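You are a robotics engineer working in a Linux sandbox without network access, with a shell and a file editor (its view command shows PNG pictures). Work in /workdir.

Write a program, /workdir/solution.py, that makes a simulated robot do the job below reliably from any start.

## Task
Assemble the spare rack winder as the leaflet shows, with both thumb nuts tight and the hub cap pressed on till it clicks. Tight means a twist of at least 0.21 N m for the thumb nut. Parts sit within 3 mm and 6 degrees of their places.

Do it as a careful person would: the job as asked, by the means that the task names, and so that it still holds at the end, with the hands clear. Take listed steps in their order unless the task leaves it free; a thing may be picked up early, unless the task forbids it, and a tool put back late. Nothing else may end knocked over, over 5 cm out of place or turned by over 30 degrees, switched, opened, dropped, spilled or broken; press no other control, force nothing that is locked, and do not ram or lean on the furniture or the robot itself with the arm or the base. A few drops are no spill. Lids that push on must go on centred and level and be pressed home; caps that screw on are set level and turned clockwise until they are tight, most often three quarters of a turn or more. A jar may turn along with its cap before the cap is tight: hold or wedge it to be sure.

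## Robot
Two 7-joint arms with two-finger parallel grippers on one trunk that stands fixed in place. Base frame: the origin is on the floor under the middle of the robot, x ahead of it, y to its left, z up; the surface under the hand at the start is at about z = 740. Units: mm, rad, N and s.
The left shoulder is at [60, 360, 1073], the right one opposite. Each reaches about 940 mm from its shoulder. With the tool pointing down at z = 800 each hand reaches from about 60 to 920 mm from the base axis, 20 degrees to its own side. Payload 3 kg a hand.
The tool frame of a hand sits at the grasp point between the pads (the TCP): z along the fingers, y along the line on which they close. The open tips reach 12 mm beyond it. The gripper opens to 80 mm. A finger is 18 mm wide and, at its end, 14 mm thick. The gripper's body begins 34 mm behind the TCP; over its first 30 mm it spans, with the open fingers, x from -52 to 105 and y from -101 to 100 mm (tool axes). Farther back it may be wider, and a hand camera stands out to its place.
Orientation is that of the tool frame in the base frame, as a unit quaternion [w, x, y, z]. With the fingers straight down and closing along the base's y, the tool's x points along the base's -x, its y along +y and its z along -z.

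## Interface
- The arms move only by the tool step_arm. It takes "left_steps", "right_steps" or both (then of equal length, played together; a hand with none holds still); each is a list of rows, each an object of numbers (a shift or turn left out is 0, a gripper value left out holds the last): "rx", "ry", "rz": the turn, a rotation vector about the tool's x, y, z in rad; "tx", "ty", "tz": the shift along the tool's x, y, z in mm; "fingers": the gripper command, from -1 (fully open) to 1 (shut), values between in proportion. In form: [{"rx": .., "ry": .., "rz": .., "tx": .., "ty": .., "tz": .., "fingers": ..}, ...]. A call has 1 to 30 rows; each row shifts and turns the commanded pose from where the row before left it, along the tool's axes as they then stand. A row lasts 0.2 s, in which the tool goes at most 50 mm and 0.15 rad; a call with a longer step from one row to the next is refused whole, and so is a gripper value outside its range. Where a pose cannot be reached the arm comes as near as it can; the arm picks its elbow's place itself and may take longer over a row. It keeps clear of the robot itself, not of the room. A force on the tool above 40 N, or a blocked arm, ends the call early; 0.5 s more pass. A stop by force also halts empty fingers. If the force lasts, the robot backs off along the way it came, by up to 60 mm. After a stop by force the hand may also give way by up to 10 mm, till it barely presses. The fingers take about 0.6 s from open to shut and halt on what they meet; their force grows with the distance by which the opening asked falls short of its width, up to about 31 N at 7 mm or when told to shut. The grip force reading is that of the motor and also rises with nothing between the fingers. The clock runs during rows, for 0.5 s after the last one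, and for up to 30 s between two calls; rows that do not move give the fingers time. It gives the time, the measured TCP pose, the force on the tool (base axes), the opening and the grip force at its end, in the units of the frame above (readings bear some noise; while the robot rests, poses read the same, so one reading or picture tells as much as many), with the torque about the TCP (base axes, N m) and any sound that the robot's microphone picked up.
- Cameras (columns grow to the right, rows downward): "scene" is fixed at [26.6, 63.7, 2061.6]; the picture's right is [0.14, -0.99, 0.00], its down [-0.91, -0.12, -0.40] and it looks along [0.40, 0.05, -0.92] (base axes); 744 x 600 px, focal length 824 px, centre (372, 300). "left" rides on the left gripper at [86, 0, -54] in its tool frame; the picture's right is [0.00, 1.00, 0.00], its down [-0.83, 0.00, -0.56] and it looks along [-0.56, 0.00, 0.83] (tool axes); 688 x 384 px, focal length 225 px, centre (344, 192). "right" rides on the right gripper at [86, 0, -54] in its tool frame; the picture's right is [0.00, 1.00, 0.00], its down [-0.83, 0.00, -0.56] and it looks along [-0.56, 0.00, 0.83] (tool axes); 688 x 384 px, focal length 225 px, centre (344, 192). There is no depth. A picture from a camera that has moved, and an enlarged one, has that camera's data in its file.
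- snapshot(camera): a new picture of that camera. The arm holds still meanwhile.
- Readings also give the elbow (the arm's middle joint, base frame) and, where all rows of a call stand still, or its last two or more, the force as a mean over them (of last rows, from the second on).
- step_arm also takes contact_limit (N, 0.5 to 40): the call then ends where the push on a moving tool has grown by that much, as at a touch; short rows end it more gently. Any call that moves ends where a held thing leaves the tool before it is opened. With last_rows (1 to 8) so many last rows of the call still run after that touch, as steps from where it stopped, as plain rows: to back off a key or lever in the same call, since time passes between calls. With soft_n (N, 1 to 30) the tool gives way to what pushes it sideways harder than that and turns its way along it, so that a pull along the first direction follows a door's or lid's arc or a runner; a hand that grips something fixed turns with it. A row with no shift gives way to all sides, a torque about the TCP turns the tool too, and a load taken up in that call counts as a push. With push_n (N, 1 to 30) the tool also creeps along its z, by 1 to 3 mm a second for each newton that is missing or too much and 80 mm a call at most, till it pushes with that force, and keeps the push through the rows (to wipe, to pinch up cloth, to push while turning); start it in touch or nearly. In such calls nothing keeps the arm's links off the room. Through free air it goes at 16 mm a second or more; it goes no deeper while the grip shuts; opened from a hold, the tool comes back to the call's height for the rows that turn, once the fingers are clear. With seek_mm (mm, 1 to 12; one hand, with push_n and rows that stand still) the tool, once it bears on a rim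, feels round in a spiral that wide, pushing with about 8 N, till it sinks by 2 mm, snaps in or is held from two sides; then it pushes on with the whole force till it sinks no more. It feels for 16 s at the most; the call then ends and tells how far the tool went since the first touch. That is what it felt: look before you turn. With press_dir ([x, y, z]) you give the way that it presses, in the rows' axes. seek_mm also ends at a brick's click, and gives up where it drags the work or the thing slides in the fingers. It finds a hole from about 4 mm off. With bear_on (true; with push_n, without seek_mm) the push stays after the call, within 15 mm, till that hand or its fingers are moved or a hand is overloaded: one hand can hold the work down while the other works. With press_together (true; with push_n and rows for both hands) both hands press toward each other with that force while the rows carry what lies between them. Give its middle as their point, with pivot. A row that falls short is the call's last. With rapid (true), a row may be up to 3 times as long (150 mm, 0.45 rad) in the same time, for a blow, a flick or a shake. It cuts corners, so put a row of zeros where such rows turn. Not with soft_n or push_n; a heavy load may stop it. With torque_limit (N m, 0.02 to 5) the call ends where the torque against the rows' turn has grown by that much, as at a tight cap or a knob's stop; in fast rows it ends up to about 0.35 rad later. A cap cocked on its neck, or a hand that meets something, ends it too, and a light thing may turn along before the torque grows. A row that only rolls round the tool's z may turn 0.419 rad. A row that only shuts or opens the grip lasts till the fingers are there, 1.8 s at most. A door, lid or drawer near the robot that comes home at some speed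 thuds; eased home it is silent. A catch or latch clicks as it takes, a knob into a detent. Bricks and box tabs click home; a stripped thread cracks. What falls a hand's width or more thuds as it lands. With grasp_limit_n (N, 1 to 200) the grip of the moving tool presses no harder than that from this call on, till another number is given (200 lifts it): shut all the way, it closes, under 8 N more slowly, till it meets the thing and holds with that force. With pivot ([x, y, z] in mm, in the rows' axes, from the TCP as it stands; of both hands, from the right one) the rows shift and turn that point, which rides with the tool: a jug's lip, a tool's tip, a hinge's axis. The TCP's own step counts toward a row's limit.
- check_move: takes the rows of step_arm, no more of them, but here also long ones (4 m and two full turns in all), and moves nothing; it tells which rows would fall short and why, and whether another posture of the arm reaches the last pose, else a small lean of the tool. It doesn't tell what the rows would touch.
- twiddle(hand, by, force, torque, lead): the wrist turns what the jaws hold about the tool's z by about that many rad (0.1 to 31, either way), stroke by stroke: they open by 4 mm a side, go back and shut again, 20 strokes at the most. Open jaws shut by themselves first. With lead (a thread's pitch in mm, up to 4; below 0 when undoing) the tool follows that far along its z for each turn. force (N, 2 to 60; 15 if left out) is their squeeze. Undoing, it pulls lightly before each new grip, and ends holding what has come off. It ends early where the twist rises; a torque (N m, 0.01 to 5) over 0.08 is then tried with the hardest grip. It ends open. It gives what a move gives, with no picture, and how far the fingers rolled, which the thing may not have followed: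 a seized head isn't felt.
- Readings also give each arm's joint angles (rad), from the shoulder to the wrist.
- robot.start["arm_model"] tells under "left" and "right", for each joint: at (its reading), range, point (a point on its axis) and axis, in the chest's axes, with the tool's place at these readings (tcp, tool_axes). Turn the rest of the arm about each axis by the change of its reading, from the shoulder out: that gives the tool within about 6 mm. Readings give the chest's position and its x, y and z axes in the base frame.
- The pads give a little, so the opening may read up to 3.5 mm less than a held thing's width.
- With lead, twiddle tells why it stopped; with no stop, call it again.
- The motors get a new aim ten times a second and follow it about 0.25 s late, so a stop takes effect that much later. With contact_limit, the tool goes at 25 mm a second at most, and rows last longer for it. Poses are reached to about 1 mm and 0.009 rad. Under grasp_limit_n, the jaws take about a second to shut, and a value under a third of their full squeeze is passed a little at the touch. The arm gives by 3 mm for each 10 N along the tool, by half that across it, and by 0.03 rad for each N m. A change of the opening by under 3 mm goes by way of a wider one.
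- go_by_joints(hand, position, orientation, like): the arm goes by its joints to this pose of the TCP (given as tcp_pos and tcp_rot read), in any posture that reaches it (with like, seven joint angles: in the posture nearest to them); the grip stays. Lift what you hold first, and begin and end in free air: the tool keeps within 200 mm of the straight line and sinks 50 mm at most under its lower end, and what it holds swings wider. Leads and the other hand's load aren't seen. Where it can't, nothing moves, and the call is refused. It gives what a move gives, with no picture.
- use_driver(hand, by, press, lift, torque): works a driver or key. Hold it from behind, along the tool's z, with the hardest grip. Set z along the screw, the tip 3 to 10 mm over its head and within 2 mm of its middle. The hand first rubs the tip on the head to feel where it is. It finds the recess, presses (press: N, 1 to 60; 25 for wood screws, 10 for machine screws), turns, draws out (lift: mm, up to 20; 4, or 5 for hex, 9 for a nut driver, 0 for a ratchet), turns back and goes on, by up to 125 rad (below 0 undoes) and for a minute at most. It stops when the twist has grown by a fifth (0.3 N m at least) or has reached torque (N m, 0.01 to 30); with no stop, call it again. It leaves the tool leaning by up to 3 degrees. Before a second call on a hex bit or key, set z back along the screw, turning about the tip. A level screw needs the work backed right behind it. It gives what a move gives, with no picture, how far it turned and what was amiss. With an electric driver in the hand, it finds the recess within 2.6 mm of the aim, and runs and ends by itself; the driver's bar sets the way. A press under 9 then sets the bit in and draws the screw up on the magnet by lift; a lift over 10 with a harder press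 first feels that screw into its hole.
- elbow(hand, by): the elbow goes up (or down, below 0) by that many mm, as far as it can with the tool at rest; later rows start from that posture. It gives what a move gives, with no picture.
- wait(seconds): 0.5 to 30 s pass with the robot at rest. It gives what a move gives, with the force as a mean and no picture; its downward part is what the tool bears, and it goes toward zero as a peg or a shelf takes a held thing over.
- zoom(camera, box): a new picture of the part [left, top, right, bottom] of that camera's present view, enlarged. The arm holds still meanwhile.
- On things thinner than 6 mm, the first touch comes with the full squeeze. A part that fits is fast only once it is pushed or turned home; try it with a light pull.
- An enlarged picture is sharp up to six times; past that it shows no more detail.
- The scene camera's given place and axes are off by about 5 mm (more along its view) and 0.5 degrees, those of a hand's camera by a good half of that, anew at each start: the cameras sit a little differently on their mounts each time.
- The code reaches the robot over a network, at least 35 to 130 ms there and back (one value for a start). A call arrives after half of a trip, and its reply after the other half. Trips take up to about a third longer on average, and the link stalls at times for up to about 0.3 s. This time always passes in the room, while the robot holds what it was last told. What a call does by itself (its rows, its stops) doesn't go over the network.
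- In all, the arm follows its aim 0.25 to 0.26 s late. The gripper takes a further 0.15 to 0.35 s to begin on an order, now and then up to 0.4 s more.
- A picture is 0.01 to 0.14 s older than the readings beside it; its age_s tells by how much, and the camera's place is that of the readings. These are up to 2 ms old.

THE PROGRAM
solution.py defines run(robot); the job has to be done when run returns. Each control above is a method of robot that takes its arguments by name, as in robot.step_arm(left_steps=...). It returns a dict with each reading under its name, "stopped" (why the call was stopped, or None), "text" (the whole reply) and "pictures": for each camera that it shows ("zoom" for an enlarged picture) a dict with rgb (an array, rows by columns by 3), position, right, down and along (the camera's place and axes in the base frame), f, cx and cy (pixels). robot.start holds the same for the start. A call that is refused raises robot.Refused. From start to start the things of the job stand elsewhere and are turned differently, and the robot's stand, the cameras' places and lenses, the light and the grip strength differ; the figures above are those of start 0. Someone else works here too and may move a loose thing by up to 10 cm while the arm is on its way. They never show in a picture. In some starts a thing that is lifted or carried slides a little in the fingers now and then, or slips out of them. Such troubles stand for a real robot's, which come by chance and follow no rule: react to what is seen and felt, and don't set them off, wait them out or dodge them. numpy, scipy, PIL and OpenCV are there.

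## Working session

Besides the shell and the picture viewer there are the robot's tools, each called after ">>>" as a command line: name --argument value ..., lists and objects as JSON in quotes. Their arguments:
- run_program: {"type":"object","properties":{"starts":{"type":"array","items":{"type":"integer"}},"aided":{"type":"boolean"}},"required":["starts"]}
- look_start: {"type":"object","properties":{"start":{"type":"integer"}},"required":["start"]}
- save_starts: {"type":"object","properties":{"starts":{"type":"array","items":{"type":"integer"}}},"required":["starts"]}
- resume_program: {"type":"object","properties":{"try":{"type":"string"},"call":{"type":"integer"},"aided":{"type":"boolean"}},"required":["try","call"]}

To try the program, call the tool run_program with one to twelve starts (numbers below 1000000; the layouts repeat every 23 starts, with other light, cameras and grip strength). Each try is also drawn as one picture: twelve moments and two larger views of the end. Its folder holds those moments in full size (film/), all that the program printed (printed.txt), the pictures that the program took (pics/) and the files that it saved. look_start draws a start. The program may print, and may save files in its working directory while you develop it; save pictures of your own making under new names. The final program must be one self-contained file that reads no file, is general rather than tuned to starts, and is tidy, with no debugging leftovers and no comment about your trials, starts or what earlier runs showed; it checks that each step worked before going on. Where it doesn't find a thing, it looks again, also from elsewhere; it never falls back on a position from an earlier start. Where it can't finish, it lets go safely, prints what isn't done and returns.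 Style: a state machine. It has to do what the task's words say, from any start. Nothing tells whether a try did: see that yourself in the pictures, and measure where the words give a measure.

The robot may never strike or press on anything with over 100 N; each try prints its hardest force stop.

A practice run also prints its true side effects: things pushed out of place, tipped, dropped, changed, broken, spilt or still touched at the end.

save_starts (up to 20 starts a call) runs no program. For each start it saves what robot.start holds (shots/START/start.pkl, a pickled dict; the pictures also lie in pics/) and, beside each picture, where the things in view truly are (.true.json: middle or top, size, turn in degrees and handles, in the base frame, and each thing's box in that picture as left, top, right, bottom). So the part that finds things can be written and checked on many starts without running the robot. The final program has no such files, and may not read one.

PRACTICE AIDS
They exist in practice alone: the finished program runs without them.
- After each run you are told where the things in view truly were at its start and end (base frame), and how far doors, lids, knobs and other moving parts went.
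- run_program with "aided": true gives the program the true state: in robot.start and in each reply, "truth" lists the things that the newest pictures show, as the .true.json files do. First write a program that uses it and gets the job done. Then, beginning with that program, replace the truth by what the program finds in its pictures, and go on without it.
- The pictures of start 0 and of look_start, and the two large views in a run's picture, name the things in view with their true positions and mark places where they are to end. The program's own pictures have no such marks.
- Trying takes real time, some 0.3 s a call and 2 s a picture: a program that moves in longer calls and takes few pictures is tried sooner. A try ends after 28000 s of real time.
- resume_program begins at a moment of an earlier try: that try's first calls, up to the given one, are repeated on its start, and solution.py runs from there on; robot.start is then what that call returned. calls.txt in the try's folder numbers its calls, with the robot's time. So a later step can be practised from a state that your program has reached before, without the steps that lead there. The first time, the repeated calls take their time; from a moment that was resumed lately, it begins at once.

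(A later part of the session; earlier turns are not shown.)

```bash
cd /workdir && export OMP_NUM_THREADS=1; cat dev.py ed.py; cat src/a_geom.py | sed -n 95,212p
```

```text
import glob,pickle,sys,time
for f in sorted(glob.glob('/workdir/src/[a-y]_*.py')): exec(compile(open(f).read(),f,'exec'))
from mont import mont
from PIL import Image
import ds
np.set_printoptions(precision=2,suppress=True,linewidth=200)
def draw(view,items,up=1,color=(0,255,0)):
    im=cv2.resize(np.clip(255*(view.rgb/255.)**0.75,0,255).astype(np.uint8),None,fx=up,fy=up,interpolation=cv2.INTER_CUBIC)
    for shape,where in items:
        _,uv,n,w=trace(shape,where,view)
        for p in uv*up-0.5: cv2.circle(im,(int(round(p[0]*16)),int(round(p[1]*16))),12,color,-1,cv2.LINE_AA,4)
    return im
def pk(name,cams,run='006_start0'):
    d=pickle.load(open(f'/workdir/runs/{run}/my_{name}.pkl','rb'))
    return d
def geofit(build,params,free,poses,views,reaches,cams=(),posefree=None,verbose=True):
    """views: list of (pose index, View). Joint fit of shape params, poses and camera errors."""
    params=dict(params); poses=list(poses)
    for reach in reaches:
        sh=build(**params); d=[]
        for k in free:
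            s2=build(**{**params,k:params[k]+0.003})
            d.append((s2.points-sh.points)/0.003 if s2.points.shape==sh.points.shape else np.zeros_like(sh.points))
        n=len(free)+6*len(poses)+6*len(cams); H=np.eye(n)*0.05; g=np.zeros(n); res=[]
        for i,v in views:
            W=poses[i]; pts,push,mis,w=edge_equations(sh,W,v,reach)
            idx,_=sh.visible(apply(inverse(W),v.eye)); idx=idx[v.shows(apply(W,sh.points[idx]))]
            J=np.zeros((len(pts),n))
            for k in range(len(free)): J[:,k]=((d[k][idx]@W[:3,:3].T)*push).sum(1)
            o=len(free)+6*i; J[:,o:o+6]=np.hstack([push,np.cross(pts-W[:3,3],push)/30])*(1 if posefree is None else np.array(posefree))
            if v.camera in cams:
                o=len(free)+6*len(poses)+6*cams.index(v.camera); R=v.pose[:3,:3]
                J[:,o:o+6]=-np.hstack([push@R,np.cross(pts-v.eye,push)@R/200])
            H+=J.T@(J*w[:,None]); g+=J.T@(w*mis); res.append(np.sqrt((w*mis**2).sum()/w.sum()))
        x=np.linalg.solve(H,g)
        for k,name in enumerate(free): params[name]+=x[k]
        for i in range(len(poses)):
            o=len(free)+6*i; poses[i]=moved(poses[i],x[o:o+6]/[1,1,1,30,30,30],poses[i][:3,3])
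        for i,c in enumerate(cams):
            o=len(free)+6*len(poses)+6*i; c.mount=c.mount@pose(x[o:o+3],from_rotvec(x[o+3:o+6]/200))
    if verbose:
        print({k:round(float(v),2) for k,v in params.items()},'rms',np.array(res))
        for W in poses: print(' pose',W[:3,3],np.degrees(to_rotvec(W)))
        for c in cams: print(' cam',c.mount[:3,3],np.degrees(to_rotvec(inverse(MOUNT)@c.mount)))
    return params,poses

MOUNT=pose((86,0,-54),Rotation.from_matrix(np.array([[0,1,0],[-.8262,0,-.5634],[-.5634,0,.8262]]).T).as_matrix())
def tcp(st,h):
    q=list(st[h+'_tcp_rot']); return pose(st[h+'_tcp_pos'],Rotation.from_quat(q[1:]+q[:1]).as_matrix())
def newcam(m=None):
    c=Camera.__new__(Camera); c.mount=MOUNT.copy() if m is None else m; c.f=224.9; c.middle=np.array([344.,192]); c.wood=None; return c
def handof(d): return min(('left','right'),key=lambda h:np.linalg.norm((tcp(d['state'],h)@MOUNT)[:3,3]-d['position']))
def mkview(d,cams):
    h=handof(d); T=tcp(d['state'],h); v=View(d,cams[h],T); v.hand=h; v.opening=d['state'][h+'_opening']
    v.blockers=hand_parts(T,v.opening)
    return v
def ortho(v,W,half,res,z=0,grid=5):
    xs=np.arange(-half[0],half[0],res)+res/2; ys=np.arange(half[1],-half[1],-res)-res/2
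    X,Y=np.meshgrid(xs,ys); P=apply(W,np.stack([X,Y,0*X+z],-1))
    im=sample(v.rgb,v.project(P)); im=np.clip(255*(im/255.)**0.65,0,255).astype(np.uint8).copy()
    for g in np.arange(-200,201,grid):
        c=(255,255,0) if g==0 else (0,255,255)
        x=int((g+half[0])/res); y=int((half[1]-g)/res)
        if 0<=x<im.shape[1]: im[::4,x]=c
        if 0<=y<im.shape[0]: im[y,::4]=c
    return im

LC=np.array([(150,100,50),(200,200,140),(0,160,0),(255,200,0),(255,0,0),(0,0,255),(255,255,255),(0,220,220),(255,0,255),(0,0,0),(90,90,120)],np.uint8)
def load007(r):
    D=ds.load(r); C={h:newcam() for h in('left','right')}
    V={n:mkview(d,C) for n,d in D['pics'].items()}
    for h in C: C[h].learn_wood([v for n,v in V.items() if n.startswith('sv') and v.hand==h])
    return D,C,V
def bundle(items,cams,reaches):
    for reach in reaches:
        n=6*len(items)+6*len(cams); H=np.eye(n)*0.3; g=np.zeros(n)
        for i,(sh,W,V) in enumerate(items):
            H[6*i+2:6*i+5,6*i+2:6*i+5]+=np.eye(3)*1e4
            for v in V:
                pts,push,mis,w=edge_equations(sh,W,v,reach)
                J=np.zeros((len(pts),n)); o=6*i; J[:,o:o+6]=np.hstack([push,np.cross(pts-W[:3,3],push)/30])
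                o=6*len(items)+6*cams.index(v.camera); R=v.pose[:3,:3]
                J[:,o:o+6]=-np.hstack([push@R,np.cross(pts-v.eye,push)@R/200])
                H+=J.T@(J*w[:,None]); g+=J.T@(w*mis)
        x=np.linalg.solve(H,g)
        for i,it in enumerate(items): it[1]=moved(it[1],x[6*i:6*i+6]/[1,1,1,30,30,30],it[1][:3,3])
        for i,c in enumerate(cams):
            o=6*len(items)+6*i; c.mount=c.mount@pose(x[o:o+3],from_rotvec(x[o+3:o+6]/200))
def calibrated(r):
    import os
    D,C,V=load007(r); f=r.replace('data.pkl','mounts.pkl')
    if not os.path.exists(f):
        PX,PY=D['plate']; vs=[v for n,v in V.items() if n.startswith(('sv','plate'))]
        it=[[PLATE,shift(PX,PY,740)@turn(EZ,-90),vs]]
        bundle(it,list(C.values()),(6,6,5,4,3,3,2,2,1.5,1,1,.7,.7))
        print(r,it[0][1][:3,3]-[PX,PY,740],heading(it[0][1][:3,0]),[(c.mount[:3,3],np.degrees(to_rotvec(c.mount@inverse(MOUNT)))) for c in C.values()],agreement(PLATE,it[0][1],vs))
        pickle.dump({h:C[h].mount for h in C},open(f,'wb'))
    for h,m in pickle.load(open(f,'rb')).items(): C[h].mount=m
    return D,C,V
def sub(f,a,b):
    f='/workdir/'+f if '/' in f or f.startswith('z_') else [x for x in __import__('glob').glob('/workdir/src/%s_*.py'%f)][0]
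    s=open(f).read(); assert s.count(a)>=1,(f,a); open(f,'w').write(s.replace(a,b))
def func(f,start,new):
    """replace the def/class that begins with `start`"""
    import re,glob
    f=glob.glob('/workdir/src/%s_*.py'%f)[0]; s=open(f).read(); i=s.index(start); ind=len(start)-len(start.lstrip(' '))
    m=re.compile(r'\n+(?= {0,%d}[^ \n])'%ind).search(s,s.index('\n',i)); j=m.start() if m else len(s.rstrip('\n'))
    open(f,'w').write(s[:i]+new.strip('\n')+s[j:])
def hand_down(position, yaw=0.0, pitch=0.0):
    """Fingers down; at yaw 0 the camera is on the robot's side; pitch raises the camera."""
    return pose(position) @ turn(EZ, yaw) @ turn(EY, 180 + pitch)


# --------------------------------------------------------------------------
# Shapes
# --------------------------------------------------------------------------

def polar(radii, degrees, centre=(0, 0)):
    a = np.radians(degrees)
    return np.stack([radii * np.cos(a), radii * np.sin(a)], 1) + centre


def circle(radius, centre=(0, 0), count=36):
    return polar(radius, np.arange(count) * 360 / count, centre)


def toothed(count, profile):
    """An outline that repeats the profile's (share of the pitch, radius) corners."""
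    share, radius = np.array(profile, float).T
    return polar(np.tile(radius, count), ((np.arange(count)[:, None] + share) * 360 / count).ravel())


def oblong(x0, x1, y0, y1, radius=0.0):
    corners = [(x1 - radius, y1 - radius), (x0 + radius, y1 - radius),
               (x0 + radius, y0 + radius), (x1 - radius, y0 + radius)]
    if not radius:
        return np.array(corners, float)
    return np.vstack([polar(radius, 90 * k + np.linspace(0, 90, 7), c) for k, c in enumerate(corners)])


def at_height(outline, z):
    return np.column_stack([outline, np.full(len(outline), float(z))])


class Solid:
    """A body lofted through (outline, height) rings; `core` is a convex outline inside it."""

    def __init__(self, *rings, core=None):
        self.rings = np.array([at_height(outline, z) for outline, z in rings])
        self.corners = self.rings.reshape(-1, 3)
        inner = self.corners if core is None else np.vstack([at_height(core, rings[k][1]) for k in (0, -1)])
        self.planes = np.unique(ConvexHull(inner).equations.round(4), axis=0)

    def edges(self):
        """Each edge as start, end and the normals of the two faces that meet in it."""
        lo, ahead = self.rings, np.roll(self.rings, -1, 1)
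        sides = unit(np.cross(ahead[:-1] - lo[:-1], lo[1:] - lo[:-1]))
        lid = np.broadcast_to(EZ, sides[:1].shape)
        faces = np.concatenate([-lid, sides, lid])
        around = (lo, ahead, faces[:-1], faces[1:])
        upward = (lo[:-1], lo[1:], np.roll(sides, 1, 1), sides)
        return [np.vstack([a.reshape(-1, 3), b.reshape(-1, 3)]) for a, b in zip(around, upward)]


def prism(outline, z0, z1, core=None):
    return Solid((outline, z0), (outline, z1), core=core)


def lathe(*profile, centre=(0, 0)):
    return Solid(*[(circle(radius, centre), z) for radius, z in profile])


def rod(radius, z0, z1, centre=(0, 0)):
    return lathe((radius, z0), (radius, z1), centre=centre)


class Shape:
    """Solids, and outlines drawn on their level faces as (outline, height, +1 on top or -1 below)."""

    def __init__(self, solids, marks=(), spacing=1.2):
        self.solids = solids
        self.corners = np.vstack([s.corners for s in solids])
        self.centre = (self.corners.min(0) + self.corners.max(0)) / 2
        self.radius = np.linalg.norm(self.corners - self.centre, axis=1).max()
        edges = [s.edges() for s in solids]
        for outline, z, side in marks:
            ring = at_height(outline, z)
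            normal = np.broadcast_to(side * EZ, ring.shape)
            edges.append([ring, np.roll(ring, -1, 0), normal, normal])
        start, end, n1, n2 = (np.vstack(column) for column in zip(*edges))
        length = np.linalg.norm(end - start, axis=1)
        count = np.maximum(1, np.round(length / spacing)).astype(int)
        edge = np.repeat(np.arange(len(start)), count)
        along = np.concatenate([(np.arange(n) + 0.5) / n for n in count])
        bend = (n1 * n2).sum(1)
        points = start[edge] + along[:, None] * (end - start)[edge]
        keep = np.ones(len(points), bool)
        for s in solids:
            keep &= (points @ s.planes[:, :3].T + s.planes[:, 3]).max(1) > -0.1
        edge, self.points = edge[keep], points[keep]
        self.tangents = unit(end - start)[edge]
        self.n1, self.n2 = n1[edge], n2[edge]
        self.sharp = ((bend < 0.8) | (np.abs(n1[:, 2]) + np.abs(n2[:, 2]) == 2))[edge]
        self.weights = (length / count / spacing)[edge]
        self.sample = self.points[::len(self.points) // 150 + 1]

    def hides(self, points, eye):
        """Which of the points (own axes) lie behind this shape as seen from the eye."""
        hidden = np.zeros(len(points), bool)
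        for s in self.solids:
            outside = points @ s.planes[:, :3].T + (s.planes[:, 3] + 0.15)
            rate = (eye - points) @ s.planes[:, :3].T
            t = -outside / np.where(np.abs(rate) < 1e-9, 1e-9, rate)
            enter = np.where(rate < 0, t, 0).max(1)
            leave = np.where(rate >= 0, t, 1).min(1)
            hidden |= np.maximum(enter, 0) < leave
        return hidden

    def visible(self, eye, most=2000):
        """Indices of the edge points that show from the eye (own axes), thinned to a number."""
        sight = eye - self.points
        f1, f2 = (np.einsum("ij,ij->i", n, sight) > 0 for n in (self.n1, self.n2))
        index = np.flatnonzero((f1 != f2) | (self.sharp & f1))
        if len(index) > most:
            index = index[np.argsort(index * 0.618034 % 1)[:most]]
        return index[~self.hides(self.points[index], eye)]
```

```bash
cd /workdir && ls && wc -l src/*.py && cat mk.py && cat ed.py && cat cs.py && cat lg.sh
```

```text
c1.py
c10.py
c7.py
c8.py
cs.py
dev.py
ds.py
e.py
e21.py
e22.py
e23.py
ed.py
h1.py
h2.py
h3.py
h4.py
h5.py
h6.py
hk1.py
hnew.py
hook_drop.py
hv.py
hv2.py
lg.sh
m1.py
mk.py
mont.py
n1.py
o1.txt
old
p1.py
p2.py
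p3.py
pics
runs
s1.py
s2.py
s3.py
s4.py
s5.py
shots
solution.py
src
start0
t.py
v
w1.py
w2.py
z_dev.py
   212 src/a_geom.py
    54 src/b_parts.py
   264 src/c_view.py
   115 src/d_find.py
   204 src/e_kinds.py
   136 src/f_chart.py
   246 src/g_arm.py
   300 src/h_plan.py
    83 src/i_pose.py
   656 src/j_job.py
  2270 total
"""python mk.py final | dev [hook.py] [checkpoint files...]"""
import sys,glob,base64,re,os
parts=[open(f).read().rstrip('\n') for f in sorted(glob.glob('/workdir/src/*.py'))]
s='\n\n\n'.join(parts)+'\n'
if sys.argv[1]=='dev':
    s+=open('/workdir/z_dev.py').read()
    ck=[a for a in sys.argv[2:] if a.endswith('.bin')]
    for a in sys.argv[2:]:
        if a.endswith('.py'): s+=open(a).read()
    if ck:
        s+='class _R(dict):\n    def __missing__(self,k): return self[min(self,key=lambda t:abs(t-k))]\nRESUME=_R()\n'
        for c in ck:
            n=int(re.search(r'ck(\d+)_',c).group(1)); L=[l for l in open(os.path.dirname(c)+'/log.txt') if l.startswith('%d '%n)][0]
            s+='RESUME[%s]=%r\n'%(re.search(r't=(\d+)',L).group(1),(n-1,int(re.search(r'call (\d+)',L).group(1)),base64.b64encode(open(c,'rb').read()).decode())); print(L)
    else: s+='RESUME=None\n'
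open('/workdir/solution.py','w').write(s); compile(s,'solution.py','exec')
def sub(f,a,b):
    f='/workdir/'+f if '/' in f or f.startswith('z_') else [x for x in __import__('glob').glob('/workdir/src/%s_*.py'%f)][0]
    s=open(f).read(); assert s.count(a)>=1,(f,a); open(f,'w').write(s.replace(a,b))
def func(f,start,new):
    """replace the def/class that begins with `start`"""
    import re,glob
    f=glob.glob('/workdir/src/%s_*.py'%f)[0]; s=open(f).read(); i=s.index(start); ind=len(start)-len(start.lstrip(' '))
    m=re.compile(r'\n+(?= {0,%d}[^ \n])'%ind).search(s,s.index('\n',i)); j=m.start() if m else len(s.rstrip('\n'))
    open(f,'w').write(s[:i]+new.strip('\n')+s[j:])
"""load the vision cases of a dev run"""
from dev import *
import os,re
_src=open('/workdir/z_dev.py').read()
_keep=dict(print=print)
exec(_src[:_src.index('def case(')].replace('def print(*a)','def _p(*a)').replace('class D:','class DD:'))
np.set_printoptions(precision=2,suppress=True,linewidth=200)
def fill(v,run):
    v.file=picfile(run,v.n); v.rgb=np.array(Image.open(v.file).convert('RGB')); assert tuple(v.size)==v.rgb.shape[1::-1]; return v
_PM={}
def picfile(run,n):
    run=run if run.startswith('runs') else 'runs/'+run
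    if run not in _PM:
        c=[int(l.split()[0]) for l in open(run+'/calls.txt') if l.split()[-1] in('snapshot','zoom')]
        f=sorted(glob.glob(run+'/pics/*.png'),key=lambda f:int(os.path.basename(f).split('_')[0]))
        _PM[run]=dict(zip(c[::-1],f[::-1]))
    return _PM[run][n]
def cases(run,name=None,ns=None):
    run=run if run.startswith('runs') else 'runs/'+run
    for n,k,b in pickle.load(open(run+'/cases.pkl','rb')):
        if (name is None or k in name) and (ns is None or n in ns):
            d=loads(b); d['n']=n; d['name']=k
            for v in d['views']: fill(v,run)
            yield d
def ck(run,n):
    run=run if run.startswith('runs') else 'runs/'+run
    return loads(open(glob.glob('%s/ck%03d_*.bin'%(run,n))[0],'rb').read())
#!/bin/bash
# lg.sh run from to
awk -v a=$2 -v b=${3:-9999} '/^[0-9]/{n=$1} n>=a&&n<=b' runs/$1/log.txt | grep -v "settle\|ADVANCE\|CHOOSE\|In place\|RELEASE" | sed 's/ call.*t=/ t=/; s/ real.*//; s/stopped in row \([0-9]*\) ([a-z]* hand): \(.\{20\}\).*\(\[.*\[\)/r\1 \2 \3/; s/  */ /g; s/ [0-9.]*s$//' | cut -c1-${W:-170}
```

```bash
cd /workdir && export OMP_NUM_THREADS=1 && python mk.py final && wc solution.py && cat src/a_geom.py src/b_parts.py
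```

```text
  2288  13208 110927 solution.py
"""Assembles the spare rack winder.

The hand cameras are calibrated on the wall plate and the bench is surveyed. Then a state machine (class Job)
takes the leaflet's steps in order: look closely, plan a grasp, pick, put on, and check by sight.
"""
import itertools
import re
from collections import namedtuple
from enum import Enum

import cv2
import numpy as np
from scipy import ndimage
from scipy.linalg import block_diag
from scipy.spatial import ConvexHull
from scipy.spatial.transform import Rotation

# --------------------------------------------------------------------------
# Poses (4 x 4 matrices, mm; angles in degrees unless a rotation vector)
# --------------------------------------------------------------------------

EX, EY, EZ = np.eye(3)


def unit(v):
    return v / np.maximum(np.linalg.norm(v, axis=-1, keepdims=True), 1e-9)


def pose(position=(0, 0, 0), rotation=None):
    out = np.eye(4)
    out[:3, 3] = position
    if rotation is not None:
        out[:3, :3] = rotation
    return out


def from_rotvec(v):
    return cv2.Rodrigues(np.array(v, float))[0]


def to_rotvec(rotation):
    return Rotation.from_matrix(rotation[:3, :3]).as_rotvec()


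def turn(axis, degrees):
    return pose(rotation=from_rotvec(axis * np.radians(degrees)))


def shift(x=0.0, y=0.0, z=0.0):
    return pose((x, y, z))


def inverse(p):
    return pose(-p[:3, :3].T @ p[:3, 3], p[:3, :3].T)


def apply(p, points):
    return np.asarray(points, float) @ p[:3, :3].T + p[:3, 3]


def angle_between(a, b):
    return float(np.degrees(np.arccos(np.clip(unit(a) @ unit(b), -1, 1))))


def heading(v):
    return float(np.degrees(np.arctan2(v[1], v[0])))


def wrap(degrees, period=360.0):
    return (degrees + period / 2) % period - period / 2


def swing(a, b):
    """The smallest rotation that takes direction a to direction b."""
    axis = np.cross(a, b)
    if np.linalg.norm(axis) < 1e-9:
        axis = np.cross(a, EX if abs(a[0]) < 0.9 else EY)
    return turn(unit(axis), angle_between(a, b))


def about(point, rotation):
    """A rotation about a point."""
    return pose(point) @ rotation @ pose(-np.asarray(point, float))


def turn_between(a, b):
    """The angle of the rotation from one pose to another."""
    return float(np.degrees(np.arccos(np.clip(((a[:3, :3] * b[:3, :3]).sum() - 1) / 2, -1, 1))))


def lattice(*axes):
    return np.array(list(itertools.product(*axes)), float)


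def hand_down(position, yaw=0.0, pitch=0.0):
    """Fingers down; at yaw 0 the camera is on the robot's side; pitch raises the camera."""
    return pose(position) @ turn(EZ, yaw) @ turn(EY, 180 + pitch)


# --------------------------------------------------------------------------
# Shapes
# --------------------------------------------------------------------------

def polar(radii, degrees, centre=(0, 0)):
    a = np.radians(degrees)
    return np.stack([radii * np.cos(a), radii * np.sin(a)], 1) + centre


def circle(radius, centre=(0, 0), count=36):
    return polar(radius, np.arange(count) * 360 / count, centre)


def toothed(count, profile):
    """An outline that repeats the profile's (share of the pitch, radius) corners."""
    share, radius = np.array(profile, float).T
    return polar(np.tile(radius, count), ((np.arange(count)[:, None] + share) * 360 / count).ravel())


def oblong(x0, x1, y0, y1, radius=0.0):
    corners = [(x1 - radius, y1 - radius), (x0 + radius, y1 - radius),
               (x0 + radius, y0 + radius), (x1 - radius, y0 + radius)]
    if not radius:
        return np.array(corners, float)
    return np.vstack([polar(radius, 90 * k + np.linspace(0, 90, 7), c) for k, c in enumerate(corners)])


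def at_height(outline, z):
    return np.column_stack([outline, np.full(len(outline), float(z))])


class Solid:
    """A body lofted through (outline, height) rings; `core` is a convex outline inside it."""

    def __init__(self, *rings, core=None):
        self.rings = np.array([at_height(outline, z) for outline, z in rings])
        self.corners = self.rings.reshape(-1, 3)
        inner = self.corners if core is None else np.vstack([at_height(core, rings[k][1]) for k in (0, -1)])
        self.planes = np.unique(ConvexHull(inner).equations.round(4), axis=0)

    def edges(self):
        """Each edge as start, end and the normals of the two faces that meet in it."""
        lo, ahead = self.rings, np.roll(self.rings, -1, 1)
        sides = unit(np.cross(ahead[:-1] - lo[:-1], lo[1:] - lo[:-1]))
        lid = np.broadcast_to(EZ, sides[:1].shape)
        faces = np.concatenate([-lid, sides, lid])
        around = (lo, ahead, faces[:-1], faces[1:])
        upward = (lo[:-1], lo[1:], np.roll(sides, 1, 1), sides)
        return [np.vstack([a.reshape(-1, 3), b.reshape(-1, 3)]) for a, b in zip(around, upward)]


def prism(outline, z0, z1, core=None):
    return Solid((outline, z0), (outline, z1), core=core)


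def lathe(*profile, centre=(0, 0)):
    return Solid(*[(circle(radius, centre), z) for radius, z in profile])


def rod(radius, z0, z1, centre=(0, 0)):
    return lathe((radius, z0), (radius, z1), centre=centre)


class Shape:
    """Solids, and outlines drawn on their level faces as (outline, height, +1 on top or -1 below)."""

    def __init__(self, solids, marks=(), spacing=1.2):
        self.solids = solids
        self.corners = np.vstack([s.corners for s in solids])
        self.centre = (self.corners.min(0) + self.corners.max(0)) / 2
        self.radius = np.linalg.norm(self.corners - self.centre, axis=1).max()
        edges = [s.edges() for s in solids]
        for outline, z, side in marks:
            ring = at_height(outline, z)
            normal = np.broadcast_to(side * EZ, ring.shape)
            edges.append([ring, np.roll(ring, -1, 0), normal, normal])
        start, end, n1, n2 = (np.vstack(column) for column in zip(*edges))
        length = np.linalg.norm(end - start, axis=1)
        count = np.maximum(1, np.round(length / spacing)).astype(int)
        edge = np.repeat(np.arange(len(start)), count)
        along = np.concatenate([(np.arange(n) + 0.5) / n for n in count])
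        bend = (n1 * n2).sum(1)
        points = start[edge] + along[:, None] * (end - start)[edge]
        keep = np.ones(len(points), bool)
        for s in solids:
            keep &= (points @ s.planes[:, :3].T + s.planes[:, 3]).max(1) > -0.1
        edge, self.points = edge[keep], points[keep]
        self.tangents = unit(end - start)[edge]
        self.n1, self.n2 = n1[edge], n2[edge]
        self.sharp = ((bend < 0.8) | (np.abs(n1[:, 2]) + np.abs(n2[:, 2]) == 2))[edge]
        self.weights = (length / count / spacing)[edge]
        self.sample = self.points[::len(self.points) // 150 + 1]

    def hides(self, points, eye):
        """Which of the points (own axes) lie behind this shape as seen from the eye."""
        hidden = np.zeros(len(points), bool)
        for s in self.solids:
            outside = points @ s.planes[:, :3].T + (s.planes[:, 3] + 0.15)
            rate = (eye - points) @ s.planes[:, :3].T
            t = -outside / np.where(np.abs(rate) < 1e-9, 1e-9, rate)
            enter = np.where(rate < 0, t, 0).max(1)
            leave = np.where(rate >= 0, t, 1).min(1)
            hidden |= np.maximum(enter, 0) < leave
        return hidden

    def visible(self, eye, most=2000):
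        """Indices of the edge points that show from the eye (own axes), thinned to a number."""
        sight = eye - self.points
        f1, f2 = (np.einsum("ij,ij->i", n, sight) > 0 for n in (self.n1, self.n2))
        index = np.flatnonzero((f1 != f2) | (self.sharp & f1))
        if len(index) > most:
            index = index[np.argsort(index * 0.618034 % 1)[:most]]
        return index[~self.hides(self.points[index], eye)]
# --------------------------------------------------------------------------
# The winder. Each part has its origin under its bore, with z up the bore.
# --------------------------------------------------------------------------

TABLE = 740.0
PLATE_TOP = 8.0
# Posts on the wall plate: x, y, radius, height of the tip.
POSTS = {"left stud": (-72, 0, 3.9, 76.5), "axle": (-20, 0, 3.9, 65.2), "shaft": (25, 0, 3.9, 104),
         "right stud": (72, 0, 3.9, 76.5), "pin": (50, -30, 2.6, 29), "stop": (31, -36.4, 3, 16.5)}


def box(x0, x1, y0, y1, z0, z1):
    return prism(oblong(x0, x1, y0, y1), z0, z1)


def bore(radius, height, x=0.0):
    return [(circle(radius, (x, 0), 24), 0, -1), (circle(radius, (x, 0), 24), height, 1)]


def wheel(teeth, profile, height):
    return prism(toothed(teeth, profile), 0, height, core=circle(min(r for _, r in profile)))


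PLATE = Shape(
    [prism(oblong(-104.7, 104.7, -49.9, 49.9, 12), 1.5, PLATE_TOP)]
    + [lathe((r, PLATE_TOP), (r, top - 1), (r - 1, top), centre=(x, y)) for x, y, r, top in POSTS.values()],
    [(circle(2.5, (92 * a, 37 * b), 18), PLATE_TOP, 1) for a in (-1, 1) for b in (-1, 1)]
    + [(oblong(-75.2, -15, -47, -34.7), PLATE_TOP, 1)], spacing=2)
RATCHET = Shape([wheel(12, [(0, 16), (0.06, 12.6)], 10), rod(7.9, 10, 26)], bore(4.4, 26), spacing=0.8)
PAWL = Shape([rod(6.95, 0, 19.8), prism([(4, -4.7), (27.7, -1.3), (24.1, 3), (4, 5.2)], 0.5, 8.8)],
             bore(3.3, 19.8), spacing=0.8)
DRUM = Shape([rod(27, 0.3, 1.8), rod(26.2, 1.8, 12), rod(27, 12, 13.7)], bore(4.4, 13.7))
LARGE_GEAR = Shape([wheel(44, [(-0.34, 32), (-0.1, 35.3), (0.1, 35.3), (0.34, 32)], 7.8), rod(12, 7.8, 18)],
                   bore(4.3, 18), spacing=1.5)
SMALL_GEAR = Shape([wheel(14, [(-0.32, 9.9), (-0.11, 12.8), (0.11, 12.8), (0.32, 9.9)], 20)], bore(4.4, 20))
SLEEVE = Shape([rod(8.9, 0, 47.3)], bore(4.5, 47.3))
COVER = Shape([box(-86, 86, -22, 22, 0, 7.9)],
              [ring for x in (-72, -20, 25, 72) for ring in bore(4.9, 7.9, x)]
              + [(np.array([(-55, 2.4 * s), (-35, 2.4 * s), (-45, 14.3 * s)]), 7.9, 1) for s in (1, -1)])
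NUT = Shape([rod(8, 0, 5), rod(13.55, 5, 15)], bore(4.2, 15), spacing=0.8)
CRANK = Shape([rod(10, 0, 30), prism([(6.5, -7.5), (85.7, -5.8), (85.7, 5.8), (6.5, 7.5)], 22, 30),
               lathe((5.4, 30), (8.1, 33.5), (9, 37), (9, 66.5), (8.3, 68.7), (6.5, 70), centre=(80, 0))], bore(4.4, 30))
CAP = Shape([lathe((10.4, 0), (10.4, 12.8), (6.3, 15), (1, 16))], bore(4.4, 16)[:1], spacing=0.8)

# One finger, from the face of its pad outward along y.
FINGER = Shape([box(-9.5, 9.5, -0.5, 15, -10, 12.5), box(-11, 11, 11, 27, -40, -21),
                Solid((oblong(-11, 11, 15, 27), -27), (oblong(-9.5, 9.5, 8, 15), -10))], spacing=50)


PALM = Shape([Solid((oblong(-30, 30, -102, 102), -66), (oblong(-19, 19, -102, 102), -34))], spacing=50)


def hand_parts(tool, opening):
    return [(PALM, tool)] + [(FINGER, tool @ turn(EZ, a) @ shift(0, opening / 2, 0)) for a in (0, 180)]
```

```bash
cd /workdir && cat src/c_view.py src/d_find.py
```

```text
# --------------------------------------------------------------------------
# Pictures and the fitting of shapes to their edges
# --------------------------------------------------------------------------

FLAT = np.eye(6)[:, [0, 1, 5]]


def sample(image, uv):
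    """Interpolated values of an image at pixel coordinates of any array shape."""
    flat = (uv.reshape(-1, 2) - 0.5).astype(np.float32)
    rows = -(-len(flat) // 1024)
    grid = np.resize(flat, (rows * 1024, 2)).reshape(rows, 1024, 2)
    out = cv2.remap(image, grid, None, cv2.INTER_LINEAR, borderMode=cv2.BORDER_REPLICATE)
    return out.reshape(rows * 1024, -1)[:len(flat)].reshape(uv.shape[:-1] + image.shape[2:])


def camera_pose(picture):
    axes = np.array([picture[k] for k in ("right", "down", "along")], float).T
    return pose(picture["position"], Rotation.from_matrix(axes).as_matrix())


# Materials by their two log colour ratios, less those of the wooden bench.
WOOD, BEIGE, GREEN, GOLD, RED, BLUE, GREY, STEEL, OTHER, DARK, UNSEEN, EDGE = range(12)
PALETTE = [(WOOD, 0, 0), (WOOD, 0, 0.06), (BEIGE, -0.115, -0.08), (GREEN, -0.46, -0.11), (GREEN, -0.36, -0.13),
           (GOLD, 0.05, 0.45), (GOLD, -0.1, 0.35), (RED, 0.5, -0.15), (BLUE, -0.55, -0.78), (GREY, -0.17, -0.22),
           (GREY, -0.2, -0.3), (STEEL, -0.27, -0.35), (OTHER, -0.48, -0.48)]


class Camera:
    """A camera: its pose in the frame that carries it, its lens, and the colour it gives the bench."""

    def __init__(self, link, name, carrier):
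        picture = link.now["pictures"][name]
        self.link, self.name, self.mount = link, name, inverse(carrier) @ camera_pose(picture)
        self.f, self.middle = picture["f"], np.array([picture["cx"], picture["cy"]], float)
        self.wood, self.calibrated = None, False

    def snapshot(self, carrier, blockers):
        return View(self.link.call("snapshot", camera=self.name)["pictures"][self.name], self, carrier, blockers)

    def zoom(self, carrier, shape, where, margin, bodies=()):
        """An enlarged view of a shape with a margin (mm) round it, among bodies that may hide it."""
        eye, points = carrier @ self.mount, apply(where, shape.sample)
        local = apply(inverse(eye), (points[:, None] + margin * np.vstack([np.eye(3), -np.eye(3)])).reshape(-1, 3))
        uv = self.middle + self.f * local[:, :2] / np.maximum(local[:, 2:], 20)
        low = np.clip(uv.min(0), 0, 2 * self.middle - 30)
        high = np.clip(uv.max(0), low + 30, 2 * self.middle)
        reply = self.link.call("zoom", camera=self.name, box=np.r_[low, high].astype(int).tolist())
        blockers = [(body, at) for body, at in bodies if body in (FINGER, PALM)
                    or body.hides(apply(inverse(at), points), apply(inverse(at), eye[:3, 3])).any()]
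        return View(reply["pictures"]["zoom"], self, carrier, blockers)

    def learn_wood(self, views):
        """Takes the commonest colour on the near half of the bench for that of its wood."""
        near = lattice(range(380, 580, 8), range(-450, 551, 8), [TABLE])
        self.wood = np.median(np.vstack([sample(view.colours(1.2), view.project(near))[view.shows(near)]
                                         for view in views]), 0)
        pixels = np.vstack([view.colours(1.2)[::4, ::4].reshape(-1, 3) for view in views])
        for _ in range(2):
            alike = pixels[np.abs(pixels - self.wood)[:, 1:].max(1) < 0.08]
            self.wood = np.median(alike, 0)
        self.wood = np.median(alike[alike[:, 0] > self.wood[0]], 0)


class View:
    """One picture. `blockers` are (shape, pose) pairs that may hide what is looked for."""

    def __init__(self, picture, camera, tool, blockers=()):
        self.rgb, self.camera, self.tool = np.asarray(picture["rgb"]), camera, tool
        self.f, self.middle = picture["f"], np.array([picture["cx"], picture["cy"]], float)
        self.size = np.array(self.rgb.shape[1::-1])
        self.blockers, self.cache = list(blockers), {}

    @property
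    def pose(self):
        return self.tool @ self.camera.mount

    @property
    def eye(self):
        return self.pose[:3, 3]

    def project(self, points):
        local = apply(inverse(self.pose), points)
        return self.middle + self.f * local[..., :2] / np.maximum(local[..., 2:], 1e-3)

    def ray(self, uv):
        return unit(self.pose[:3, :3] @ np.append((np.asarray(uv) - self.middle) / self.f, 1))

    def scale(self, point):
        """Pixels to the millimetre at a point."""
        return self.f / max(apply(inverse(self.pose), point)[2], 1.0)

    def shows(self, points, margin=2):
        uv = self.project(points)
        seen = ((uv > margin) & (uv < self.size - margin)).all(-1) & (np.linalg.norm(points - self.eye, axis=-1) > 40)
        for shape, where in self.blockers:
            back = inverse(where)
            seen[seen] = ~shape.hides(apply(back, points[seen]), apply(back, self.eye))
        return seen

    def colours(self, blur=0.7):
        """Log brightness and two log colour ratios, which shadows leave nearly alone."""
        key = ("colours", blur)
        if key not in self.cache:
            r, g, b = cv2.split(np.log(cv2.GaussianBlur(self.rgb.astype(np.float32), (0, 0), blur) + 10))
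            self.cache[key] = cv2.merge([(r + g + b) / 3, r - g, g - b])
        return self.cache[key]

    def silhouette(self, things):
        """A mask of the pixels that the (shape, pose) pairs cover."""
        mask = np.zeros(self.rgb.shape[:2], np.uint8)
        for shape, where in things:
            for solid in shape.solids:
                uv = np.clip(self.project(apply(where, solid.corners)), -8000, 8000) - 0.5
                cv2.fillConvexPoly(mask, cv2.convexHull(np.int32(uv * 4)), 1, shift=2)
        return mask

    def materials(self):
        """The material at each pixel."""
        if "materials" not in self.cache:
            light, a, b = cv2.split(self.colours(1.2) - self.camera.wood)
            nearest = np.argmin([2 * (a - pa) ** 2 + (b - pb) ** 2 for _, pa, pb in PALETTE], 0)
            label = np.uint8([entry[0] for entry in PALETTE])[nearest]
            label[np.isin(label, (GREY, STEEL)) & (light < -0.75) | (label <= BEIGE) & (light < -1.1)] = DARK
            label[cv2.dilate(self.silhouette(self.blockers), np.ones((9, 9))) > 0] = UNSEEN
            self.cache["materials"] = label
        return self.cache["materials"]

    def grain(self, blur):
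        """The local edge direction as (cos, sin) of its doubled angle, short where edges are faint."""
        key = ("grain", blur)
        if key not in self.cache:
            image = self.colours(0.7 if blur < 2 else 1.2) * np.float32([1, 2, 2])
            gx, gy = (cv2.Sobel(image, cv2.CV_32F, *d, scale=1 / 8) for d in ((1, 0), (0, 1)))
            xx, xy, yy = ((a * b).sum(2) for a, b in ((gx, gx), (gx, gy), (gy, gy)))
            level = xx + yy + 4 * np.median(xx + yy) + 2e-4
            field = cv2.merge([(xx - yy) / level, 2 * xy / level]).astype(np.float32)
            self.cache[key] = cv2.GaussianBlur(field, (0, 0), blur)
        return self.cache[key]


def trace(shape, where, view, most=600):
    """The shape's visible edge points in a view: places, pixels, unit normals and weights."""
    index = shape.visible(apply(inverse(where), view.eye), most)
    points = apply(where, shape.points[index])
    seen = view.shows(points)
    index, points = index[seen], points[seen]
    uv = view.project(points)
    step = view.project(points + 0.1 * shape.tangents[index] @ where[:3, :3].T) - uv
    length = np.linalg.norm(step, axis=1) / (0.1 * view.scale(apply(where, shape.centre)))
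    return points, uv, unit(step[:, ::-1] * (1, -1)), shape.weights[index] * np.minimum(length, 1)


def find_edges(view, uv, normals, reach):
    """For each pixel, how far along its normal the likeliest edge lies, and how clear it is (0..1)."""
    stride = max(0.7, reach / 10)
    offsets = np.arange(-int(reach / stride) - 2, int(reach / stride) + 3) * stride
    image = view.colours(0.7 if stride < 1.2 else 1.2)
    line = uv[:, None] + offsets[:, None] * normals[:, None]
    side = 1.5 * normals[:, None, ::-1] * (1, -1)
    profile = sum(sample(image, line + k * side) for k in (-1, 0, 1)) * (np.float32([1, 2, 2]) / 3)
    slope = np.linalg.norm(profile[:, 2:] - profile[:, :-2], axis=2)
    left, mid, right = slope[:, :-2], slope[:, 1:-1], slope[:, 2:]
    clear = mid / (mid + 0.12)
    merit = np.where((mid >= left) & (mid >= right), clear, 0) * np.exp(-(offsets[2:-2] / reach) ** 2)
    pick = np.arange(len(uv)), merit.argmax(1)
    fine = 0.5 * (right[pick] - left[pick]) / np.maximum(2 * mid[pick] - left[pick] - right[pick], 1e-6)
    return offsets[2:-2][pick[1]] + stride * np.clip(fine, -1, 1), np.where(merit[pick] > 0, clear[pick], 0)


def edge_equations(shape, where, view, reach):
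    """Linear equations (mm) for the edges' misfit: points, their push directions, misfits, weights."""
    points, uv, normals, weights = trace(shape, where, view)
    if len(points) < 5:
        return np.zeros((0, 3)), np.zeros((0, 3)), np.zeros(0), np.zeros(0)
    scale = view.scale(apply(where, shape.centre))
    window = max(reach * scale, 2.0)
    offset, clear = find_edges(view, uv, normals, window)
    local = apply(inverse(view.pose), points)
    push = np.column_stack([normals, -(normals * local[:, :2]).sum(1) / local[:, 2]]) @ view.pose[:3, :3].T
    size = np.linalg.norm(push, axis=1)
    weights = weights * clear ** 2 / (1 + (offset / (0.35 * window)) ** 2)
    return points, push / size[:, None], offset * local[:, 2] / view.f / size, weights


def moved(where, step, pivot):
    """The pose after a small step (shift, rotation vector) about a pivot."""
    return pose(step[:3]) @ about(pivot, pose(rotation=from_rotvec(step[3:]))) @ where


def fit(shape, where, views, reaches, freedom=np.eye(6), doubt=np.inf, pivot=None):
    """Draws a pose onto the edges in the views, looking as far as each of the reaches (mm) in turn.

    The columns of `freedom` are the steps allowed; `doubt` is how far the given pose may be off along each.
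    """
    own_pivot = shape.centre if pivot is None else apply(inverse(where), pivot)
    damping = freedom.T @ np.diag([0.3] * 3 + [0.3 * shape.radius ** 2] * 3) @ freedom
    gone = np.zeros(freedom.shape[1])
    spring = (0.6 / (gone + doubt)) ** 2
    for reach in reaches:
        pivot = apply(where, own_pivot)
        points, push, misfit, weights = (np.concatenate(column) for column in zip(
            *[edge_equations(shape, where, view, reach) for view in views]))
        rows = np.hstack([push, np.cross(points - pivot, push)]) @ freedom
        normal = rows.T @ (rows * weights[:, None]) + damping + np.diag(spring)
        step = np.linalg.solve(normal, rows.T @ (weights * misfit) - spring * gone)
        where, gone = moved(where, freedom @ step, pivot), gone + step
    return where


def calibrate(shape, where, views, reaches):
    """Fits the cameras' mounts together with the pose of a shape that lies flat on the bench."""
    cameras = list(dict.fromkeys(view.camera for view in views))
    for reach in reaches:
        size = 3 + 6 * len(cameras)
        normal, right = np.eye(size) * 0.3, np.zeros(size)
        for view in views:
            points, push, misfit, weights = edge_equations(shape, where, view, reach)
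            rows, at, axes = np.zeros((len(points), size)), 3 + 6 * cameras.index(view.camera), view.pose[:3, :3]
            rows[:, :3] = np.hstack([push, np.cross(points - where[:3, 3], push) / 50]) @ FLAT
            rows[:, at:at + 6] = -np.hstack([push @ axes, np.cross(points - view.eye, push) @ axes / 400])
            normal += rows.T @ (rows * weights[:, None])
            right += rows.T @ (weights * misfit)
        step = np.linalg.solve(normal, right)
        where = moved(where, FLAT @ (step[:3] / (1, 1, 50)), where[:3, 3])
        for camera, change in zip(cameras, step[3:].reshape(-1, 6)):
            camera.mount = camera.mount @ pose(change[:3], from_rotvec(change[3:] / 400))
    return where


def doubled(normals):
    x, y = normals.T
    return np.column_stack([x * x - y * y, 2 * x * y])


def agreement(shape, where, views, blur=0.8):
    """How well the shape's edges lie on edges of the same direction: about 0 by chance, 1 at best."""
    total = weight = 0.0
    for view in views:
        _, uv, normals, weights = trace(shape, where, view)
        if len(uv):
            total += weights @ (sample(view.grain(blur), uv) * doubled(normals)).sum(1)
            weight += weights.sum()
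    return total / (weight + 5)


def best_of(scored, count):
    """The poses with the highest scores among (score, pose) pairs."""
    return [where for _, where in sorted(scored, key=lambda entry: -entry[0])[:count]]


def best_shift(shape, where, views, shifts, blur):
    """The best agreement over some shifts of the pose, and that pose; blur is in mm."""
    centre = apply(where, shape.centre)
    total, weight = np.zeros(len(shifts)), 2.0
    for view in views:
        _, uv, normals, weights = trace(shape, where, view, 110)
        if len(uv):
            offsets = view.project(centre + shifts) - view.project(centre)
            grain = view.grain(2 ** round(np.log2(max(blur * view.scale(centre), 1))))
            found = sample(grain, uv + offsets[:, None]).reshape(len(shifts), -1)
            total += found @ (doubled(normals) * weights[:, None]).ravel()
            weight += weights.sum()
    return total.max() / weight, pose(shifts[total.argmax()]) @ where
# --------------------------------------------------------------------------
# Maps of the bench, made from several views
# --------------------------------------------------------------------------

CELL = 2.0
MAP_CORNER, MAP_SIZE = np.array([250.0, -700.0]), (400, 700)
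BOARD_TOP = TABLE + 9


def cells(points):
    """Row and column of the map cells under the points."""
    index = ((points[..., :2] - MAP_CORNER) / CELL).astype(int)
    return np.clip(index[..., 0], 0, MAP_SIZE[0] - 1), np.clip(index[..., 1], 0, MAP_SIZE[1] - 1)


def cell_middles(rows, columns):
    return MAP_CORNER + CELL * (np.stack([rows, columns], -1) + 0.5)


def out_of_reach():
    middles = cell_middles(*np.indices(MAP_SIZE))
    return np.hypot(middles[..., 0] - 60, np.abs(middles[..., 1]) - 360) > 915


def disc(radius):
    reach = int(radius / CELL + 0.5)
    return cv2.getStructuringElement(cv2.MORPH_ELLIPSE, (2 * reach + 1, 2 * reach + 1))


def level_to_picture(view, z):
    """The homography from map (column, row) at a height to a view's pixel indices."""
    x0, y0 = MAP_CORNER + CELL / 2
    level = np.array([[0, CELL, x0], [CELL, 0, y0], [0, 0, z], [0, 0, 1]])
    lens = np.array([[view.f, 0, view.middle[0] - 0.5], [0, view.f, view.middle[1] - 0.5], [0, 0, 1]])
    return lens @ inverse(view.pose)[:3] @ level


def on_level(view, label, z):
    """A view's labels as they fall on the map at a height."""
    return cv2.warpPerspective(label, level_to_picture(view, z), MAP_SIZE[::-1], borderValue=UNSEEN,
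                               flags=cv2.INTER_NEAREST | cv2.WARP_INVERSE_MAP)


class Scan:
    """What views show of the bench. Space is free where one sees the bare bench through it."""

    def __init__(self, views):
        self.views = views
        boards = self.find_boards()
        self.floor = np.where(cv2.dilate(boards, disc(6)) > 0, BOARD_TOP, TABLE).astype(np.float32)
        rims = cv2.morphologyEx(boards, cv2.MORPH_GRADIENT, disc(10)) > 0
        self.labels = [self.label(view, np.where(rims, EDGE, boards).astype(np.uint8)) for view in views]
        self.heights, self.bare = self.carve()
        covered = np.uint8(~self.bare)
        size = int(84 / CELL) | 1
        wide = cv2.morphologyEx(np.pad(covered, size, constant_values=1), cv2.MORPH_OPEN, np.ones((size, size)))
        wide = wide[size:-size, size:-size]
        self.furniture = (cv2.dilate(wide, disc(8)) & cv2.dilate(covered, disc(2))) > 0
        self.fringe = cv2.dilate(wide, disc(16)) > 0
        self.slices = np.array([self.slice(TABLE + z) for z in (7, 13, 19)])

    @staticmethod
    def label(view, surface):
        """The view's materials. Those of the bench count only in wide patches where the surface has them."""
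        label = view.materials().copy()
        due = cv2.warpPerspective(surface, level_to_picture(view, BOARD_TOP), tuple(view.size), flags=cv2.INTER_NEAREST)
        bare = np.uint8((label <= GREEN) & ((label == due) | (due == EDGE)))
        _, patch, stats, _ = cv2.connectedComponentsWithStats(cv2.erode(bare, np.ones((5, 5))))
        wide = np.uint8((patch > 0) & (stats[patch, cv2.CC_STAT_AREA] > 500))
        label[(label <= GREEN) & (cv2.dilate(wide, np.ones((3, 3))) == 0)] = EDGE
        return label

    def slice(self, z):
        return np.array([on_level(view, label, z) for view, label in zip(self.views, self.labels)])

    def find_boards(self):
        """A map of the bench's material: wood, or that of a parts board."""
        votes = np.array([on_level(view, view.materials(), BOARD_TOP) for view in self.views])
        boards = np.zeros(MAP_SIZE, np.uint8)
        for material in (BEIGE, GREEN):
            mask = np.uint8((votes == material).sum(0) > 0.6 * (votes != UNSEEN).sum(0))
            outlines = cv2.findContours(cv2.morphologyEx(mask, cv2.MORPH_OPEN, disc(5)),
                                        cv2.RETR_EXTERNAL, cv2.CHAIN_APPROX_SIMPLE)[0]
            outline = max(outlines, key=cv2.contourArea, default=None)
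            if outline is not None and cv2.contourArea(outline) * CELL ** 2 > 120 ** 2:
                cv2.fillConvexPoly(boards, np.int32(cv2.boxPoints(cv2.minAreaRect(outline)).round()), material)
        return boards

    def carve(self):
        """The height of each cell, and whether it is bare. What is too tall to see over is taken to lean back."""
        heights = np.full(MAP_SIZE, np.nan, np.float32)
        for z in TABLE + np.r_[4:64:6, 64:240:12]:
            labels = self.slice(z)
            free = (labels <= GREEN).any(0) & (z > self.floor)
            heights[free & np.isnan(heights)] = z
        heights[np.isnan(heights)] = z
        bare = heights < self.floor + 6
        rows = np.arange(MAP_SIZE[0])[:, None]
        front = np.maximum.accumulate(np.where(bare, rows, -1), 0)
        leaning = np.minimum(heights, TABLE + 15 + 1.5 * CELL * (rows - front))
        heights = np.where(bare | (front < 0), self.floor, np.where(heights > TABLE + 70, leaning, heights))
        return cv2.medianBlur(heights.astype(np.float32), 3), bare

    def share(self, materials):
        """Per cell, the share of the views that see one of the materials just above the bench."""
        hits = np.isin(self.slices, materials).sum(1)
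        seen = (self.slices != UNSEEN).sum(1)
        return np.where(seen >= 2, hits / np.maximum(seen, 1), 0).max(0).astype(np.float32)


def footprint(shape, where, margin=0):
    mask = np.zeros(MAP_SIZE, np.uint8)
    for solid in shape.solids:
        cv2.fillConvexPoly(mask, cv2.convexHull(np.int32(np.column_stack(cells(apply(where, solid.corners))[::-1]))), 1)
    return cv2.dilate(mask, disc(margin)) > 0
```

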